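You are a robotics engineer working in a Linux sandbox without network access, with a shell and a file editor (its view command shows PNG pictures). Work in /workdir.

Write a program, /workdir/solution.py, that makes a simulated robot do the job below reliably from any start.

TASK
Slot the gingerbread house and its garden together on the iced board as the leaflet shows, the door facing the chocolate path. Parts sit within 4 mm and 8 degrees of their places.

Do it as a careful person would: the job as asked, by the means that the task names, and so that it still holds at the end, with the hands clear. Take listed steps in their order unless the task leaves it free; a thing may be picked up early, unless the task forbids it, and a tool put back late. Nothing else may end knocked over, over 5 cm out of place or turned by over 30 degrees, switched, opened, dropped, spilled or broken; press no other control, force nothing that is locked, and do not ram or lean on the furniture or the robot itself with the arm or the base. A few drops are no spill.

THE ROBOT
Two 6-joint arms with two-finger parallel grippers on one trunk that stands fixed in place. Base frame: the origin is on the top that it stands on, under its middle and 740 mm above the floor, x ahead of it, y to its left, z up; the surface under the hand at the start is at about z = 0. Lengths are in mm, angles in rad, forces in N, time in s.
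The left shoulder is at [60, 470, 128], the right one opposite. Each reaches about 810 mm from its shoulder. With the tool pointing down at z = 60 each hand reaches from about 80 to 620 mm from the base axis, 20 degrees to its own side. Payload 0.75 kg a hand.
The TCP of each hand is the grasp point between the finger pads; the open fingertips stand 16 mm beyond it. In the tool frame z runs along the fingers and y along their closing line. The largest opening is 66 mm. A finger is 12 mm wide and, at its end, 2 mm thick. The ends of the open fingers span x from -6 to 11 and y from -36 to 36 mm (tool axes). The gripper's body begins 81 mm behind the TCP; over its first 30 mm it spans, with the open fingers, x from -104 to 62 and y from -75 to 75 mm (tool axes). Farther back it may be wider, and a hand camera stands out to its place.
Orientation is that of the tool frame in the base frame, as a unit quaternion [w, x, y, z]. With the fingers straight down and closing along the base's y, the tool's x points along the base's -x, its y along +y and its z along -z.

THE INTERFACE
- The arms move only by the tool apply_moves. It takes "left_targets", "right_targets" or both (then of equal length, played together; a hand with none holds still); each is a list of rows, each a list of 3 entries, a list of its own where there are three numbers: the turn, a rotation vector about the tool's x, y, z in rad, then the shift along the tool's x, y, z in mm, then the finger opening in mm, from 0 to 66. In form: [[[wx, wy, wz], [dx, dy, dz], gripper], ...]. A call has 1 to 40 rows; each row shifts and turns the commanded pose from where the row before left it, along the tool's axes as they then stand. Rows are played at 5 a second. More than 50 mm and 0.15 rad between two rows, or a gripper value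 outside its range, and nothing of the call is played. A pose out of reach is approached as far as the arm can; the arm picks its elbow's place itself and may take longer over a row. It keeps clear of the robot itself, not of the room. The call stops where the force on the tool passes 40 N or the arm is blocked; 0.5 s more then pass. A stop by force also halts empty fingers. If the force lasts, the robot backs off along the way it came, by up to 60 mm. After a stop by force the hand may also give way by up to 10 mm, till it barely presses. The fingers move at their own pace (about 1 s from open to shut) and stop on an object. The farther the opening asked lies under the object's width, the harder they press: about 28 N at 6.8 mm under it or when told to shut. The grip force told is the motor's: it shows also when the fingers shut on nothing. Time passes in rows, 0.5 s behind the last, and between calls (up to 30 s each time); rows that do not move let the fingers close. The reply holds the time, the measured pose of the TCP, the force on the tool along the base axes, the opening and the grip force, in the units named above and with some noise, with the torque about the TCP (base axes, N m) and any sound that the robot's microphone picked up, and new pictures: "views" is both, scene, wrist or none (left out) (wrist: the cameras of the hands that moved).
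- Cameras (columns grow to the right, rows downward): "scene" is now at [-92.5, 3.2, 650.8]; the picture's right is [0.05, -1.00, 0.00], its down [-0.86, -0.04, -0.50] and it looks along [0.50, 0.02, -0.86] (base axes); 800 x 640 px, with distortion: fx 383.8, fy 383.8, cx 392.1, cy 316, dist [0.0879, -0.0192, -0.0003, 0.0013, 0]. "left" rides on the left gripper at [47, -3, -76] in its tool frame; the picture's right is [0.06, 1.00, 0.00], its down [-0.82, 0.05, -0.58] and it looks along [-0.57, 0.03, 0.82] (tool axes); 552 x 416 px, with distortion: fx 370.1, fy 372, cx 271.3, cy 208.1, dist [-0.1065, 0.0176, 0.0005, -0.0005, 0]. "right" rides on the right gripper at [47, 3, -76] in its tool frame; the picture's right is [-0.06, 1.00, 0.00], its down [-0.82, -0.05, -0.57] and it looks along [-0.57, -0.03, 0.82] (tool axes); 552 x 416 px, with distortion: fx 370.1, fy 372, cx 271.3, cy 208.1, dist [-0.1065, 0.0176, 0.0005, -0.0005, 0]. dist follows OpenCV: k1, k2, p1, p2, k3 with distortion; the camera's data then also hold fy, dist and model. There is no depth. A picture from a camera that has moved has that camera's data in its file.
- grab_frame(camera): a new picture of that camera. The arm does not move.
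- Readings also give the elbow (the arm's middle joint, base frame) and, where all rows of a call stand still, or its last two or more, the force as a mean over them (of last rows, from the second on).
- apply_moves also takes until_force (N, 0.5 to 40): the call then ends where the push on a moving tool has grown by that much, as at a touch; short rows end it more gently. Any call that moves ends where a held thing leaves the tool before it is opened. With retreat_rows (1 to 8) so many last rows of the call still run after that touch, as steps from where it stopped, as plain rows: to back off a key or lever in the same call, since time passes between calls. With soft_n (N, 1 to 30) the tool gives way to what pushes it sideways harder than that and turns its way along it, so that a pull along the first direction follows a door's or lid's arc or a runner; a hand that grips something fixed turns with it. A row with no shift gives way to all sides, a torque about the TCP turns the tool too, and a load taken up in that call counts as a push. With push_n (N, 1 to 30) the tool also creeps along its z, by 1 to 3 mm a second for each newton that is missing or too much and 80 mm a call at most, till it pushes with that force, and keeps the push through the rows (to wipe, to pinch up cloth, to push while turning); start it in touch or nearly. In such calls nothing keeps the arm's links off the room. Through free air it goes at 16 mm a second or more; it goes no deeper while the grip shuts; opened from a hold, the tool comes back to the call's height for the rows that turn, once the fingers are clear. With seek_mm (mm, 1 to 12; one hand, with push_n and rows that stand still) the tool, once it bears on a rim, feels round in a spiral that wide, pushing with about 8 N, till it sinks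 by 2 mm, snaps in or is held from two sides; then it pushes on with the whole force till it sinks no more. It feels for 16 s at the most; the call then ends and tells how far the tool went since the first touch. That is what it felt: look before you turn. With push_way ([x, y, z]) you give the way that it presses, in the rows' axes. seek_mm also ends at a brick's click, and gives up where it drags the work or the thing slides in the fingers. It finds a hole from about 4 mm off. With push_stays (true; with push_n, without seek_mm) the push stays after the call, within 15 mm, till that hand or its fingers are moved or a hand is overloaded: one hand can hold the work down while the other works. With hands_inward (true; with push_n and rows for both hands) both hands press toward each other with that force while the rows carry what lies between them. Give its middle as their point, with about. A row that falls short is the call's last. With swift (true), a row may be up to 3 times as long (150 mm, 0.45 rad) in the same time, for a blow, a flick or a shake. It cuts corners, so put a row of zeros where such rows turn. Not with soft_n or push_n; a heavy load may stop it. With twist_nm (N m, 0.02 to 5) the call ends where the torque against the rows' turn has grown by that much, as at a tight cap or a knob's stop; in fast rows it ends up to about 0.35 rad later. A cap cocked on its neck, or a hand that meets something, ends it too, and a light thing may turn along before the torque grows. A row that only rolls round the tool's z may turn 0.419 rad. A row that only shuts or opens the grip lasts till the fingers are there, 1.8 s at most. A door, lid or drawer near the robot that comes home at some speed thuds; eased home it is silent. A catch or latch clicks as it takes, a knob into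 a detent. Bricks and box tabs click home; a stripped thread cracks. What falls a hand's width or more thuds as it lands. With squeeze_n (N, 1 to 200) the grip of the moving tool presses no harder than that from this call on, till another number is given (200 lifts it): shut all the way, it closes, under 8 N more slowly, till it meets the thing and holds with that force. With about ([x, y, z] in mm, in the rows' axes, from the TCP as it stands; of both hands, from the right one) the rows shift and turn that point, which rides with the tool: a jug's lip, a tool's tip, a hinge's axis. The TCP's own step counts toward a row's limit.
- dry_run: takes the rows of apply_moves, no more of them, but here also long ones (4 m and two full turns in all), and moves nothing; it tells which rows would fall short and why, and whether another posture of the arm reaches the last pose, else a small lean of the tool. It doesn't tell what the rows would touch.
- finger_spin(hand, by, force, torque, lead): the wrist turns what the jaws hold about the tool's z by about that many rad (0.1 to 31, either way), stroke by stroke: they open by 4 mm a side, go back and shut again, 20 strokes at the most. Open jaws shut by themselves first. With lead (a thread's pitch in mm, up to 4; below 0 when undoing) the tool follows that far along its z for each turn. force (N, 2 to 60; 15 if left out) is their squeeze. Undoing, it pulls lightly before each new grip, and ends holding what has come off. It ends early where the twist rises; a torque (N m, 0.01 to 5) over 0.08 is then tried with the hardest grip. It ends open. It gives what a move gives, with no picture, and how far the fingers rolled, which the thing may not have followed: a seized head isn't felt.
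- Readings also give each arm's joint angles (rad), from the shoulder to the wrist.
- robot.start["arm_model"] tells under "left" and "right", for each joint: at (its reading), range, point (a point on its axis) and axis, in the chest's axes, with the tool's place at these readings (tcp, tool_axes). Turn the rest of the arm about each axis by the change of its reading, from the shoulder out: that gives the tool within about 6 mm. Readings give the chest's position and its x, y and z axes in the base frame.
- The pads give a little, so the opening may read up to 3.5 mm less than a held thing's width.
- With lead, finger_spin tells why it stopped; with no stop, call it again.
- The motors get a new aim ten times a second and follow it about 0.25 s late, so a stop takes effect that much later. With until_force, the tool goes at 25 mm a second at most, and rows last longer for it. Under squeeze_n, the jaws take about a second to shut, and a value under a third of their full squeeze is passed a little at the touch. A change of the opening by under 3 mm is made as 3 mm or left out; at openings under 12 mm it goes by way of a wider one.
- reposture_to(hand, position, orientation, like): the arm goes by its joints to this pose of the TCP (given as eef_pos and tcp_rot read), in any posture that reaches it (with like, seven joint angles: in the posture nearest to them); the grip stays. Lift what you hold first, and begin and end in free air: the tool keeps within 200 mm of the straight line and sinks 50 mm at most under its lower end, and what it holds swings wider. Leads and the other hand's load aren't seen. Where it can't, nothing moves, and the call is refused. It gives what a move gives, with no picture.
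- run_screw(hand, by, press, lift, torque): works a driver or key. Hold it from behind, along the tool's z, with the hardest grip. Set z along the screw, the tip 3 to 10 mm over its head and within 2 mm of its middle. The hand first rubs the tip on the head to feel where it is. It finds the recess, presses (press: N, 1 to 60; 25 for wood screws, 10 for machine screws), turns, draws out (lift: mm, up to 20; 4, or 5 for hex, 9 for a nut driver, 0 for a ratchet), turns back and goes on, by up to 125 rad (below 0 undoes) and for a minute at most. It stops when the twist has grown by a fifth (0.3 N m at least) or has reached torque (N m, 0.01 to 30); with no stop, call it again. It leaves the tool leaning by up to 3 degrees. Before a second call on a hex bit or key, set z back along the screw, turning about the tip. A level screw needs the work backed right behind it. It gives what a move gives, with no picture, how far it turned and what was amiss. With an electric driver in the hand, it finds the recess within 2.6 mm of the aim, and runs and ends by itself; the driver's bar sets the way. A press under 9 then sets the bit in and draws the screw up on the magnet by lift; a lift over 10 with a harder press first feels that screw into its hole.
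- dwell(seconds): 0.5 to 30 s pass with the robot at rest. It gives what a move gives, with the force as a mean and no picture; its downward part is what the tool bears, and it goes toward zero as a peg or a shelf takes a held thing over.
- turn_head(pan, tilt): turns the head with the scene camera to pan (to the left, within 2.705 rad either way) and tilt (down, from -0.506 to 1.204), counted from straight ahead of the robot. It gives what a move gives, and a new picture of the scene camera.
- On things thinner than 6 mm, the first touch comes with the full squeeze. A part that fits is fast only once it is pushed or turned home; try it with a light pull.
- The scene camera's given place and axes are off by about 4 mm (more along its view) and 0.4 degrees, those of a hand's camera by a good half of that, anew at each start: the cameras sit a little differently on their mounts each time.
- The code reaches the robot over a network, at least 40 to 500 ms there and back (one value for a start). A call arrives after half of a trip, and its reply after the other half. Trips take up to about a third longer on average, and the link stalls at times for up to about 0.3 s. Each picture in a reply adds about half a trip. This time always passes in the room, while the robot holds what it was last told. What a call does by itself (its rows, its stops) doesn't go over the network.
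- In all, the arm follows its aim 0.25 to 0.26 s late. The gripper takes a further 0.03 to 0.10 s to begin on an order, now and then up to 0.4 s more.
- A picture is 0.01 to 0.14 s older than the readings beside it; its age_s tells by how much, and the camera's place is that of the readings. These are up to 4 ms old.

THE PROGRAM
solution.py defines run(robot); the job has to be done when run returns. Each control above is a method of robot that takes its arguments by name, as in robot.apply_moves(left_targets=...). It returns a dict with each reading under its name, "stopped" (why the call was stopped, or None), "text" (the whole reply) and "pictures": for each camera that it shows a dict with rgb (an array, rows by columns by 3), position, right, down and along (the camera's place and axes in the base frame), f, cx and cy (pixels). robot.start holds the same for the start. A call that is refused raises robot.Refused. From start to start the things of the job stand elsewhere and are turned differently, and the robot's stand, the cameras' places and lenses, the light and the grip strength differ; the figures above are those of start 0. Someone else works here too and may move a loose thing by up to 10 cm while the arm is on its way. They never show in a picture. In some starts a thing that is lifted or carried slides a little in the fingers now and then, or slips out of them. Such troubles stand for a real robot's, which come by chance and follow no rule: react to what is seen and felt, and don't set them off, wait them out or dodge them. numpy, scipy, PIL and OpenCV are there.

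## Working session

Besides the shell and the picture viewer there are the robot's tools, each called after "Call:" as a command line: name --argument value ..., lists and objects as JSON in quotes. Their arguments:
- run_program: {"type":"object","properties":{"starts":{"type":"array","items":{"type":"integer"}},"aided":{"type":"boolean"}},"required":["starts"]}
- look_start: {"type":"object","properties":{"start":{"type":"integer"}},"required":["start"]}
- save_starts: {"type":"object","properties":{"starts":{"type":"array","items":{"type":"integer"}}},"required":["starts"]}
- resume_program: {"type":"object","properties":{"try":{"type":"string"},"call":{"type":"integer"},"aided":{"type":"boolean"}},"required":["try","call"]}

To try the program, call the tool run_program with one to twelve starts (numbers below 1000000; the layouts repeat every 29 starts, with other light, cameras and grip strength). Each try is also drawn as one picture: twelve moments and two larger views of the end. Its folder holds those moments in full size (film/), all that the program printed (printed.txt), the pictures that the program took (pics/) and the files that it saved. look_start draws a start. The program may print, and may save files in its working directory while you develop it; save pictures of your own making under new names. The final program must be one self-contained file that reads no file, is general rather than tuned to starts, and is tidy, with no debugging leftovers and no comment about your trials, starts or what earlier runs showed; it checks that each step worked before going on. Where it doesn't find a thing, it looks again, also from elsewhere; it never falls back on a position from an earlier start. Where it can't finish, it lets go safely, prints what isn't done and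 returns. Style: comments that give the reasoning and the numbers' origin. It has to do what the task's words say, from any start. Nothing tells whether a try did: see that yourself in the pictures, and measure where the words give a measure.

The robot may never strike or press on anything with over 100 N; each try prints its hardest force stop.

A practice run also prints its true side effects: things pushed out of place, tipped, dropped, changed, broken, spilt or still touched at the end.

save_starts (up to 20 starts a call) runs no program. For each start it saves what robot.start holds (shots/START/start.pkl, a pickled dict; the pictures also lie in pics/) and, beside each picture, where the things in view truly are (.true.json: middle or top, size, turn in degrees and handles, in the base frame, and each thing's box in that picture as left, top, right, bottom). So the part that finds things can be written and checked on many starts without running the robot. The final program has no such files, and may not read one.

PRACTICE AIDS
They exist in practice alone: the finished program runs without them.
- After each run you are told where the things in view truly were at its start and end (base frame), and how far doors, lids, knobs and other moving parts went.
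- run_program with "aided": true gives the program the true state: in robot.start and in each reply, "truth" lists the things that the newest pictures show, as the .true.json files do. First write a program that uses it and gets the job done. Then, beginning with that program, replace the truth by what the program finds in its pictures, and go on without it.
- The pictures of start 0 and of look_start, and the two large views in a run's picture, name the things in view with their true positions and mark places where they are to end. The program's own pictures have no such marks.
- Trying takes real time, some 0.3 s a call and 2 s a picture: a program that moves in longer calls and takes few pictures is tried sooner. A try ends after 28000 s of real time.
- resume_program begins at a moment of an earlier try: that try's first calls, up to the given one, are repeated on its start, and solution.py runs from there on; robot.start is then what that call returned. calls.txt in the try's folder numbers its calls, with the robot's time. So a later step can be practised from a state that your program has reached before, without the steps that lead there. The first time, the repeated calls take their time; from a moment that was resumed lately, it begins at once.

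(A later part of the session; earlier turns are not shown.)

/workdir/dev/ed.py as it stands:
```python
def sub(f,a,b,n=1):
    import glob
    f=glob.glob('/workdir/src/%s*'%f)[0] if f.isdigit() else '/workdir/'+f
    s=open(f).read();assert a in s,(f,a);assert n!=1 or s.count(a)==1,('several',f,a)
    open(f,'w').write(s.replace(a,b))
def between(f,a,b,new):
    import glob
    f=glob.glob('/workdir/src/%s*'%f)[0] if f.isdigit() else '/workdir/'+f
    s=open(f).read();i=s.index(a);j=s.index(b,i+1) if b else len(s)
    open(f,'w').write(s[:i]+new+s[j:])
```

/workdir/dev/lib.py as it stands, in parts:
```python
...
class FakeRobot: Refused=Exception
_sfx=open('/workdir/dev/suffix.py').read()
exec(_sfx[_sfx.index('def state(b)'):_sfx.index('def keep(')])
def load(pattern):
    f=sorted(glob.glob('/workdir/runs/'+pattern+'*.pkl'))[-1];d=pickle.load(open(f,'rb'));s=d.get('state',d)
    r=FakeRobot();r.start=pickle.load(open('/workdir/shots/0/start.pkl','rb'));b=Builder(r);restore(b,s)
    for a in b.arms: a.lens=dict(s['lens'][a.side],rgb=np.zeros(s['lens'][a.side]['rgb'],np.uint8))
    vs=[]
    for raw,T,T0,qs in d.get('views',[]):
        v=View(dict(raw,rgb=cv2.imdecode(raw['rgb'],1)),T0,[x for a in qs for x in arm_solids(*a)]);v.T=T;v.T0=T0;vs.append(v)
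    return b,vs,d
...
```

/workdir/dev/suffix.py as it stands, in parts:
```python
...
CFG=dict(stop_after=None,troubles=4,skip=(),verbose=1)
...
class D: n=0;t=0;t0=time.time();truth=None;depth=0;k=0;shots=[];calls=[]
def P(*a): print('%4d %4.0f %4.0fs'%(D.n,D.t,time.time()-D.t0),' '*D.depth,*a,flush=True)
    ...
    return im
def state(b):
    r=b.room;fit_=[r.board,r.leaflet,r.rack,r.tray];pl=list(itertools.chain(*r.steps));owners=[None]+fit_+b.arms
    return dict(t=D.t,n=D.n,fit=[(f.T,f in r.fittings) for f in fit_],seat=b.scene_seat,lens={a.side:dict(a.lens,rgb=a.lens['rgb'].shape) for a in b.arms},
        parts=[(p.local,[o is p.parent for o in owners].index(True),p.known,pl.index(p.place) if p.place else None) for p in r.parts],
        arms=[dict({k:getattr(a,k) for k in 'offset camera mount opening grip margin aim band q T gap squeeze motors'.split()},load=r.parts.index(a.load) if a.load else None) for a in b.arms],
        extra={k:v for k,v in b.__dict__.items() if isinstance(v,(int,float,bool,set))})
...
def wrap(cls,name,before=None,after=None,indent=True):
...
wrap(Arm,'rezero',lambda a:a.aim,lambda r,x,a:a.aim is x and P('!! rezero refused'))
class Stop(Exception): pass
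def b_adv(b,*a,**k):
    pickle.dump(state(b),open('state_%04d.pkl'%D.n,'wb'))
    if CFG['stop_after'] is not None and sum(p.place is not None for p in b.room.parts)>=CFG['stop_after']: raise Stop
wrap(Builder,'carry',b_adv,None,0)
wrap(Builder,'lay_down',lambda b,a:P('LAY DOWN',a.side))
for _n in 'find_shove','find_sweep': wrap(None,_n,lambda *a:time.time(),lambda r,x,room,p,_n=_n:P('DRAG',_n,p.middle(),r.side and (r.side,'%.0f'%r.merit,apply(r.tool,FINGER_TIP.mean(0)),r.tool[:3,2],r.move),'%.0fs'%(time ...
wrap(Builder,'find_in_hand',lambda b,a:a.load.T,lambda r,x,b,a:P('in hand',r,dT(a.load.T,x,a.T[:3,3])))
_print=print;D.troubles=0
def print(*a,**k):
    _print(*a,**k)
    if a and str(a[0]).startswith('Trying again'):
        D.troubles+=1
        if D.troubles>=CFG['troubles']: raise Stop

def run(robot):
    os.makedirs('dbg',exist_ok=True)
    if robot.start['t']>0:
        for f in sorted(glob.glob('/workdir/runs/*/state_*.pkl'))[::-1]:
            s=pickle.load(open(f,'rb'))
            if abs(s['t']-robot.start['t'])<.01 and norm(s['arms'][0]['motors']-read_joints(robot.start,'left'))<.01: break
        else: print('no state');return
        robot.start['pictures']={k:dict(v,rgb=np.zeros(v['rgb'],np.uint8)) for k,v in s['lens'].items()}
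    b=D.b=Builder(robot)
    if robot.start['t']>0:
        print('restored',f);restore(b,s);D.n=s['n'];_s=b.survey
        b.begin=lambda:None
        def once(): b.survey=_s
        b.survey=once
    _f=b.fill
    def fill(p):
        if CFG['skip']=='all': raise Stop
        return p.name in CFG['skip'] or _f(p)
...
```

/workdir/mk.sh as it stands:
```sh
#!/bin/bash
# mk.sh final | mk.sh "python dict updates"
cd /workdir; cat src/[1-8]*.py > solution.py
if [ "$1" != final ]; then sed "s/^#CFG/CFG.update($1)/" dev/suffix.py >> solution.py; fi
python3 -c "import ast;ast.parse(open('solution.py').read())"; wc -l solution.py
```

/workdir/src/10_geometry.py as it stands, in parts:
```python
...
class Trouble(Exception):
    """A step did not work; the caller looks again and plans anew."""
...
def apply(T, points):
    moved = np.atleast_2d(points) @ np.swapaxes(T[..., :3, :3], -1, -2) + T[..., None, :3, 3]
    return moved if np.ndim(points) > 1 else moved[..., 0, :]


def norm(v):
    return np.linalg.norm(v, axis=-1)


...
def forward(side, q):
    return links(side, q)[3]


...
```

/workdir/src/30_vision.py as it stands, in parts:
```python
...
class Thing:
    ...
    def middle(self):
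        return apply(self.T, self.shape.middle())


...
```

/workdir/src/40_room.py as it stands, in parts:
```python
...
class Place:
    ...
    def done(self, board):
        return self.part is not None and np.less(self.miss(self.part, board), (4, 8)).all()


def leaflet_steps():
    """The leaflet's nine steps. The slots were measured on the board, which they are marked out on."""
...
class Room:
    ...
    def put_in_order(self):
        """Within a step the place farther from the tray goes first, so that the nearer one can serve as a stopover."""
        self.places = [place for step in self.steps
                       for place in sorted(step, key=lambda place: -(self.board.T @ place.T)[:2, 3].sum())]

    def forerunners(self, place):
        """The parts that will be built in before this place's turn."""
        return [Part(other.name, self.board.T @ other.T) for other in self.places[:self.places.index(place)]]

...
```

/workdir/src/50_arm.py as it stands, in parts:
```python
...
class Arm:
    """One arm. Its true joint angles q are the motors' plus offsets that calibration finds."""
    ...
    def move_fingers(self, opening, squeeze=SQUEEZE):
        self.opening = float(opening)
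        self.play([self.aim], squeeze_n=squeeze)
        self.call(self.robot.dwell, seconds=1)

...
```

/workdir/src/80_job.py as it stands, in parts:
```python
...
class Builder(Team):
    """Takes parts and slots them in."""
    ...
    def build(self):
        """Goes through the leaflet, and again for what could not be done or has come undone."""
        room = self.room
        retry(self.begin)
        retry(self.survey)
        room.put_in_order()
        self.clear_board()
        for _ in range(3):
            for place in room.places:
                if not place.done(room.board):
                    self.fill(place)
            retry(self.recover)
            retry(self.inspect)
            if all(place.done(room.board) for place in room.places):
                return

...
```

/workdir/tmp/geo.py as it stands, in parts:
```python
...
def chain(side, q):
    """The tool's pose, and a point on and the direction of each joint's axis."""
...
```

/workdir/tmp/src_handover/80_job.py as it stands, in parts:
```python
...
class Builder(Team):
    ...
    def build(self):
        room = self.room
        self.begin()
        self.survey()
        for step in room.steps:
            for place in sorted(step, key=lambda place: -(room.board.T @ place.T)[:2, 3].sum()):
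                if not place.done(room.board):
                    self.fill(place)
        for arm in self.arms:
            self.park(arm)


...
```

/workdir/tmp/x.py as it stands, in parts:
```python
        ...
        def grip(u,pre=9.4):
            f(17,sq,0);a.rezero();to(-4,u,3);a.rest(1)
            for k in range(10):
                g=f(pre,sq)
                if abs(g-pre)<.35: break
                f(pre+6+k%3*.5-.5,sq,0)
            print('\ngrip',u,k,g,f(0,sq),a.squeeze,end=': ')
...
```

```bash
cd /workdir && cat > tmp/e.py <<'EOF'
from ed import *
sub('dev/suffix.py','class Stop(Exception): pass\n','''class Stop(Exception): pass
_play=Arm.play;D.dropped=0;D.picks={}
wrap(Room,'pick',lambda r,p,a:(setattr(D,'origin',p.middle()),D.picks.update({p.name:D.picks.get(p.name,0)+1})),None,0)
def play(self,aims,**k):
    d=CFG.get('drop')
    if d and not D.dropped and self.load and len(aims)>4 and (self.load.name,D.picks[self.load.name])==d[D.seed%len(d)]:
        mid=apply(forward(self.side,np.array(aims)+self.offset)@self.load.local,self.load.shape.middle())
        far=np.flatnonzero(norm(mid-D.origin)>45+D.seed%31)
        if len(far):
            D.dropped=1;i=max(far[0],1);_play(self,aims[:i]);self.opening=self.grip['width']+5
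            P('DROP',self.load.name,mid[i]-D.origin);_play(self,aims[i:i+2]+aims[i+1:i+2],squeeze_n=200);self.move_fingers(self.opening)
            self.opening=0.;D.victim=self.load;self.move_fingers(0)
            raise Trouble('dropped on purpose')
    return _play(self,aims,**k)
Arm.play=play
''')
sub('dev/suffix.py',"    b=D.b=Builder(robot)\n","    b=D.b=Builder(robot);D.seed=CFG.get('seed',0)+int(10*sum(robot.start['left_eef_pos'])+10*sum(robot.start['right_eef_pos'][:2]))\n")
sub('dev/suffix.py',"    if CFG['stop_after'] is not None","    if D.dropped and (CFG.get('look') or D.victim.place and D.victim.place.name==D.victim.name and not CFG.get('go_on')): raise Stop\n    if CFG['stop_after'] is not None")
sub('80','''            for place in room.places:
                if not place.done(room.board):
                    self.fill(place)
''','''            for step in room.steps:
                for place in 2 * step:      # what was hemmed in may be free once the rest of its step is done
                    if not place.done(room.board):
                        self.fill(place)
''')
between('40','        self.places = [place for step in self.steps\n','    def forerunners','''        for step in self.steps:
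            step.sort(key=lambda place: -(self.board.T @ place.T)[:2, 3].sum())
        self.places = list(itertools.chain(*self.steps))

''')
sub('dev/suffix.py',"pl=list(itertools.chain(*r.steps))","pl=r.all_places",0)
sub('dev/suffix.py',"def state(b):","Room.all_places=property(lambda r:sorted(r.places,key=lambda p:[i for i,q in enumerate(itertools.chain(*leaflet_steps())) if q.name==p.name and np.allclose(q.T,p.T)]))\ndef state(b):")
sub('dev/lib.py',"_sfx.index('def state(b)')","_sfx.index('Room.all_places=')")
EOF
./py tmp/e.py;  ./mk.sh "verbose=0,troubles=9,look=1,drop=[('wall',1),('wall',2),('door gable',1),('window gable',1)]"
```

```text
2551 solution.py
```

Call:
run_program --starts '[13,21,23,3,8,14]' --aided true

```text
start 13: the program ran to its end; ended at 624 s after 360 calls; force stops 0; side effects: none; picture: runs/093_start13/film.png
truly, at the start (base frame, mm): iced house board middle [319.0, 38.0, 13.0], turned -87.0 degrees; gingerbread side wall middle [312.0, 409.0, 54.0], turned -91.0 degrees; door gable middle [362.0, 409.0, 67.0], turned -91.0 degrees; gingerbread roof panel middle [265.0, -325.0, 32.0], turned 0.0 degrees; biscuit tree middle [410.0, 288.0, 56.0], turned -91.0 degrees; biscuit fence middle [415.0, -197.0, 33.0], turned -90.0 degrees; lollipop middle [310.0, -169.0, 45.0], turned -90.0 degrees; gingerbread side wall middle [262.0, 410.0, 54.0], turned -91.0 degrees; window gable middle [412.0, 408.0, 67.0], turned -91.0 degrees; gingerbread roof panel middle [385.0, -325.0, 32.0], turned 0.0 degrees; biscuit tree middle [360.0, 289.0, 56.0], turned -91.0 degrees; biscuit fence middle [365.0, -197.0, 33.0], turned -90.0 degrees; lollipop middle [310.0, -222.0, 45.0], turned -90.0 degrees; gingerbread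 chimney middle [265.0, -154.0, 41.0], turned -23.0 degrees; gingerbread man middle [310.0, 289.0, 54.0], turned -91.0 degrees; biscuit snowman middle [260.0, 290.0, 54.0], turned -91.0 degrees
truly, at the end (base frame, mm): iced house board middle [319.0, 38.0, 13.0], turned -87.0 degrees; gingerbread side wall middle [356.0, -5.0, 60.0], turned -177.0 degrees; door gable middle [301.0, 409.0, 22.0], turned -90.0 degrees; gingerbread roof panel middle [265.0, -325.0, 32.0], turned 0.0 degrees; biscuit tree middle [410.0, 288.0, 56.0], turned -91.0 degrees; biscuit fence middle [415.0, -197.0, 33.0], turned -90.0 degrees; lollipop middle [310.0, -169.0, 45.0], turned -90.0 degrees; gingerbread side wall middle [351.0, 85.0, 60.0], turned -177.0 degrees; window gable middle [394.0, 42.0, 85.0], turned -87.0 degrees; gingerbread roof panel middle [385.0, -325.0, 32.0], turned 0.0 degrees; biscuit tree middle [360.0, 289.0, 56.0], turned -91.0 degrees; biscuit fence middle [365.0, -197.0, 33.0], turned -90.0 degrees; lollipop middle [310.0, -222.0, 45.0], turned -90.0 degrees; gingerbread chimney middle [265.0, -154.0, 41.0], turned -23.0 degrees; gingerbread man middle [310.0, 289.0, 54.0], turned -91.0 degrees; biscuit snowman middle [260.0, 290.0, 54.0], turned -91.0 degrees

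start 21: the program ran to its end; ended at 558 s after 284 calls; force stops 0; side effects: none; picture: runs/093_start21/film.png
truly, at the start (base frame, mm): iced house board middle [314.0, 43.0, 13.0], turned -89.0 degrees; gingerbread side wall middle [320.0, 396.0, 54.0], turned -84.0 degrees; door gable middle [370.0, 402.0, 67.0], turned -84.0 degrees; gingerbread roof panel middle [265.0, -325.0, 32.0], turned 0.0 degrees; biscuit tree middle [433.0, 288.0, 56.0], turned -84.0 degrees; biscuit fence middle [415.0, -197.0, 33.0], turned -90.0 degrees; lollipop middle [310.0, -169.0, 45.0], turned -90.0 degrees; gingerbread side wall middle [270.0, 391.0, 54.0], turned -84.0 degrees; window gable middle [419.0, 408.0, 67.0], turned -84.0 degrees; gingerbread roof panel middle [385.0, -325.0, 32.0], turned 0.0 degrees; biscuit tree middle [383.0, 283.0, 56.0], turned -84.0 degrees; biscuit fence middle [365.0, -197.0, 33.0], turned -90.0 degrees; lollipop middle [310.0, -222.0, 45.0], turned -90.0 degrees; gingerbread chimney middle [245.0, -195.0, 41.0], turned -90.0 degrees; gingerbread man middle [333.0, 277.0, 54.0], turned -84.0 degrees; biscuit snowman middle [284.0, 272.0, 54.0], turned -84.0 degrees
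truly, at the end (base frame, mm): iced house board middle [314.0, 43.0, 13.0], turned -89.0 degrees; gingerbread side wall middle [348.0, 88.0, 60.0], turned -179.0 degrees; door gable middle [370.0, 402.0, 67.0], turned -84.0 degrees; gingerbread roof panel middle [265.0, -325.0, 32.0], turned 0.0 degrees; biscuit tree middle [433.0, 288.0, 56.0], turned -84.0 degrees; biscuit fence middle [415.0, -197.0, 33.0], turned -90.0 degrees; lollipop middle [310.0, -169.0, 45.0], turned -90.0 degrees; gingerbread side wall middle [215.0, 468.0, 17.0], turned -83.0 degrees; window gable middle [419.0, 408.0, 67.0], turned -84.0 degrees; gingerbread roof panel middle [385.0, -325.0, 32.0], turned 0.0 degrees; biscuit tree middle [383.0, 283.0, 56.0], turned -84.0 degrees; biscuit fence middle [365.0, -197.0, 33.0], turned -90.0 degrees; lollipop middle [310.0, -222.0, 45.0], turned -90.0 degrees; gingerbread chimney middle [245.0, -195.0, 41.0], turned -90.0 degrees; gingerbread man middle [333.0, 277.0, 54.0], turned -84.0 degrees; biscuit snowman middle [284.0, 272.0, 54.0], turned -84.0 degrees

start 23: the program ran to its end; ended at 731 s after 370 calls; force stops 0; side effects: none; picture: runs/093_start23/film.png
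truly, at the start (base frame, mm): iced house board middle [328.0, 25.0, 13.0], turned -90.0 degrees; gingerbread side wall middle [323.0, 397.0, 54.0], turned -99.0 degrees; door gable middle [373.0, 390.0, 67.0], turned -99.0 degrees; gingerbread roof panel middle [267.0, -324.0, 32.0], turned 2.0 degrees; biscuit tree middle [404.0, 263.0, 56.0], turned -99.0 degrees; biscuit fence middle [413.0, -192.0, 33.0], turned -88.0 degrees; lollipop middle [307.0, -167.0, 45.0], turned -88.0 degrees; gingerbread side wall middle [274.0, 405.0, 54.0], turned -99.0 degrees; window gable middle [422.0, 382.0, 67.0], turned -99.0 degrees; gingerbread roof panel middle [387.0, -321.0, 32.0], turned 2.0 degrees; biscuit tree middle [354.0, 271.0, 56.0], turned -99.0 degrees; biscuit fence middle [363.0, -193.0, 33.0], turned -88.0 degrees; lollipop middle [308.0, -220.0, 45.0], turned -88.0 degrees; gingerbread chimney middle [236.0, -169.0, 41.0], turned 136.0 degrees; gingerbread man middle [305.0, 279.0, 54.0], turned -99.0 degrees; biscuit snowman middle [255.0, 286.0, 54.0], turned -99.0 degrees
truly, at the end (base frame, mm): iced house board middle [328.0, 25.0, 13.0], turned -90.0 degrees; gingerbread side wall middle [363.0, -20.0, 60.0], turned 180.0 degrees; door gable middle [433.0, 377.0, 22.0], turned -95.0 degrees; gingerbread roof panel middle [267.0, -324.0, 32.0], turned 2.0 degrees; biscuit tree middle [404.0, 263.0, 56.0], turned -99.0 degrees; biscuit fence middle [413.0, -192.0, 33.0], turned -88.0 degrees; lollipop middle [307.0, -167.0, 45.0], turned -88.0 degrees; gingerbread side wall middle [364.0, 70.0, 60.0], turned 180.0 degrees; window gable middle [403.0, 25.0, 85.0], turned -91.0 degrees; gingerbread roof panel middle [387.0, -321.0, 32.0], turned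 2.0 degrees; biscuit tree middle [354.0, 271.0, 56.0], turned -99.0 degrees; biscuit fence middle [363.0, -193.0, 33.0], turned -88.0 degrees; lollipop middle [308.0, -220.0, 45.0], turned -88.0 degrees; gingerbread chimney middle [236.0, -169.0, 41.0], turned 136.0 degrees; gingerbread man middle [305.0, 279.0, 54.0], turned -99.0 degrees; biscuit snowman middle [255.0, 286.0, 54.0], turned -99.0 degrees

start 3: the program ran to its end; ended at 728 s after 440 calls; force stops 0; side effects: none; picture: runs/093_start3/film.png
truly, at the start (base frame, mm): iced house board middle [347.0, 32.0, 13.0], turned 83.0 degrees; gingerbread side wall middle [337.0, 394.0, 54.0], turned -92.0 degrees; door gable middle [387.0, 393.0, 67.0], turned -92.0 degrees; gingerbread roof panel middle [268.0, -385.0, 32.0], turned 3.0 degrees; biscuit tree middle [434.0, 272.0, 56.0], turned -92.0 degrees; biscuit fence middle [411.0, -250.0, 33.0], turned -87.0 degrees; lollipop middle [305.0, -227.0, 45.0], turned -87.0 degrees; gingerbread side wall middle [287.0, 396.0, 54.0], turned -92.0 degrees; window gable middle [437.0, 392.0, 67.0], turned -92.0 degrees; gingerbread roof panel middle [415.0, -404.0, 32.0], turned 178.0 degrees; biscuit tree middle [384.0, 273.0, 56.0], turned -92.0 degrees; biscuit fence middle [361.0, -253.0, 33.0], turned -87.0 degrees; lollipop middle [308.0, -280.0, 45.0], turned -87.0 degrees; gingerbread chimney middle [256.0, -228.0, 41.0], turned -77.0 degrees; gingerbread man middle [334.0, 274.0, 54.0], turned -92.0 degrees; biscuit snowman middle [284.0, 276.0, 54.0], turned -92.0 degrees
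truly, at the end (base frame, mm): iced house board middle [347.0, 32.0, 13.0], turned 83.0 degrees; gingerbread side wall middle [306.0, -8.0, 60.0], turned 173.0 degrees; door gable middle [352.0, 31.0, 85.0], turned 82.0 degrees; gingerbread roof panel middle [268.0, -385.0, 32.0], turned 3.0 degrees; biscuit tree middle [434.0, 272.0, 56.0], turned -92.0 degrees; biscuit fence middle [411.0, -250.0, 33.0], turned -87.0 degrees; lollipop middle [305.0, -227.0, 45.0], turned -87.0 degrees; gingerbread side wall middle [318.0, 81.0, 60.0], turned -7.0 degrees; window gable middle [452.0, 377.0, 77.0], turned -92.0 degrees; gingerbread roof panel middle [415.0, -404.0, 32.0], turned 178.0 degrees; biscuit tree middle [384.0, 273.0, 56.0], turned -92.0 degrees; biscuit fence middle [361.0, -253.0, 33.0], turned -87.0 degrees; lollipop middle [308.0, -280.0, 45.0], turned -87.0 degrees; gingerbread chimney middle [256.0, -228.0, 41.0], turned -77.0 degrees; gingerbread man middle [334.0, 274.0, 54.0], turned -92.0 degrees; biscuit snowman middle [284.0, 276.0, 54.0], turned -92.0 degrees

start 8: the program ran to its end; ended at 666 s after 375 calls; force stops 0; side effects: none; picture: runs/093_start8/film.png
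truly, at the start (base frame, mm): iced house board middle [276.0, 38.0, 13.0], turned -5.0 degrees; gingerbread side wall middle [323.0, 375.0, 54.0], turned -88.0 degrees; door gable middle [373.0, 377.0, 67.0], turned -88.0 degrees; gingerbread roof panel middle [265.0, -325.0, 32.0], turned 0.0 degrees; biscuit tree middle [428.0, 259.0, 56.0], turned -88.0 degrees; biscuit fence middle [415.0, -197.0, 33.0], turned -90.0 degrees; lollipop middle [310.0, -169.0, 45.0], turned -90.0 degrees; gingerbread side wall middle [273.0, 373.0, 54.0], turned -88.0 degrees; window gable middle [423.0, 379.0, 67.0], turned -88.0 degrees; gingerbread roof panel middle [394.0, -343.0, 32.0], turned 2.0 degrees; biscuit tree middle [378.0, 257.0, 56.0], turned -88.0 degrees; biscuit fence middle [365.0, -197.0, 33.0], turned -90.0 degrees; lollipop middle [489.0, -209.0, 5.0], turned -38.0 degrees; gingerbread chimney middle [272.0, -159.0, 41.0], turned -102.0 degrees; gingerbread man middle [328.0, 255.0, 54.0], turned -88.0 degrees; biscuit snowman middle [278.0, 253.0, 54.0], turned -88.0 degrees
truly, at the end (base frame, mm): iced house board middle [276.0, 38.0, 13.0], turned -5.0 degrees; gingerbread side wall middle [235.0, 76.0, 60.0], turned -96.0 degrees; door gable middle [318.0, 371.0, 22.0], turned -91.0 degrees; gingerbread roof panel middle [265.0, -325.0, 32.0], turned 0.0 degrees; biscuit tree middle [428.0, 259.0, 56.0], turned -88.0 degrees; biscuit fence middle [415.0, -197.0, 33.0], turned -90.0 degrees; lollipop middle [310.0, -169.0, 45.0], turned -90.0 degrees; gingerbread side wall middle [324.0, 68.0, 60.0], turned 84.0 degrees; window gable middle [284.0, 111.0, 85.0], turned -5.0 degrees; gingerbread roof panel middle [394.0, -343.0, 32.0], turned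 2.0 degrees; biscuit tree middle [378.0, 257.0, 56.0], turned -88.0 degrees; biscuit fence middle [365.0, -197.0, 33.0], turned -90.0 degrees; lollipop middle [489.0, -209.0, 5.0], turned -38.0 degrees; gingerbread chimney middle [272.0, -159.0, 41.0], turned -102.0 degrees; gingerbread man middle [328.0, 255.0, 54.0], turned -88.0 degrees; biscuit snowman middle [278.0, 253.0, 54.0], turned -88.0 degrees

start 14: the program ran to its end; ended at 382 s after 161 calls; force stops 0; side effects: none; picture: runs/093_start14/film.png
truly, at the start (base frame, mm): iced house board middle [272.0, 21.0, 13.0], turned 177.0 degrees; gingerbread side wall middle [334.0, 363.0, 54.0], turned -99.0 degrees; door gable middle [384.0, 355.0, 67.0], turned -99.0 degrees; gingerbread roof panel middle [274.0, -381.0, 32.0], turned 17.0 degrees; biscuit tree middle [414.0, 229.0, 56.0], turned -99.0 degrees; biscuit fence middle [381.0, -216.0, 33.0], turned -73.0 degrees; lollipop middle [273.0, -219.0, 45.0], turned -73.0 degrees; gingerbread side wall middle [285.0, 371.0, 54.0], turned -99.0 degrees; window gable middle [433.0, 348.0, 67.0], turned -99.0 degrees; gingerbread roof panel middle [389.0, -347.0, 32.0], turned 17.0 degrees; biscuit tree middle [365.0, 237.0, 56.0], turned -99.0 degrees; biscuit fence middle [333.0, -230.0, 33.0], turned -73.0 degrees; lollipop middle [288.0, -270.0, 45.0], turned -73.0 degrees; gingerbread chimney middle [239.0, -237.0, 41.0], turned 11.0 degrees; gingerbread man middle [316.0, 245.0, 54.0], turned -99.0 degrees; biscuit snowman middle [266.0, 253.0, 54.0], turned -99.0 degrees
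truly, at the end (base frame, mm): iced house board middle [272.0, 21.0, 13.0], turned 177.0 degrees; gingerbread side wall middle [334.0, 363.0, 54.0], turned -99.0 degrees; door gable middle [384.0, 355.0, 67.0], turned -99.0 degrees; gingerbread roof panel middle [274.0, -381.0, 32.0], turned 17.0 degrees; biscuit tree middle [414.0, 229.0, 56.0], turned -99.0 degrees; biscuit fence middle [381.0, -216.0, 33.0], turned -73.0 degrees; lollipop middle [273.0, -219.0, 45.0], turned -73.0 degrees; gingerbread side wall middle [238.0, 372.0, 17.0], turned -99.0 degrees; window gable middle [433.0, 348.0, 67.0], turned -99.0 degrees; gingerbread roof panel middle [389.0, -347.0, 32.0], turned 17.0 degrees; biscuit tree middle [365.0, 237.0, 56.0], turned -99.0 degrees; biscuit fence middle [333.0, -230.0, 33.0], turned -73.0 degrees; lollipop middle [288.0, -270.0, 45.0], turned -73.0 degrees; gingerbread chimney middle [253.0, -274.0, 41.0], turned 6.0 degrees; gingerbread man middle [316.0, 245.0, 54.0], turned -99.0 degrees; biscuit snowman middle [266.0, 253.0, 54.0], turned -99.0 degrees
```

```bash
cd /workdir; ls; wc -l src/*.py; cat mk.sh; ls runs | tail -20
```

```text
dev
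mk.sh
mx.sh
mx2.sh
pics
pl
py
runs
shots
sm
solution.py
src
start0
tmp
   160 src/10_geometry.py
   311 src/20_shapes.py
    57 src/25_hand.py
   336 src/30_vision.py
   295 src/40_room.py
   196 src/50_arm.py
   339 src/60_plan.py
   272 src/70_team.py
   414 src/80_job.py
  2380 total
#!/bin/bash
# mk.sh final | mk.sh "python dict updates"
cd /workdir; cat src/[1-8]*.py > solution.py
if [ "$1" != final ]; then sed "s/^#CFG/CFG.update($1)/" dev/suffix.py >> solution.py; fi
python3 -c "import ast;ast.parse(open('solution.py').read())"; wc -l solution.py
091_start132
091_start134
091_start136
091_start140
091_start142
091_start144
092_start147
092_start152
092_start154
092_start156
092_start159
092_start167
092_start172
092_start173
093_start13
093_start14
093_start21
093_start23
093_start3
093_start8
```

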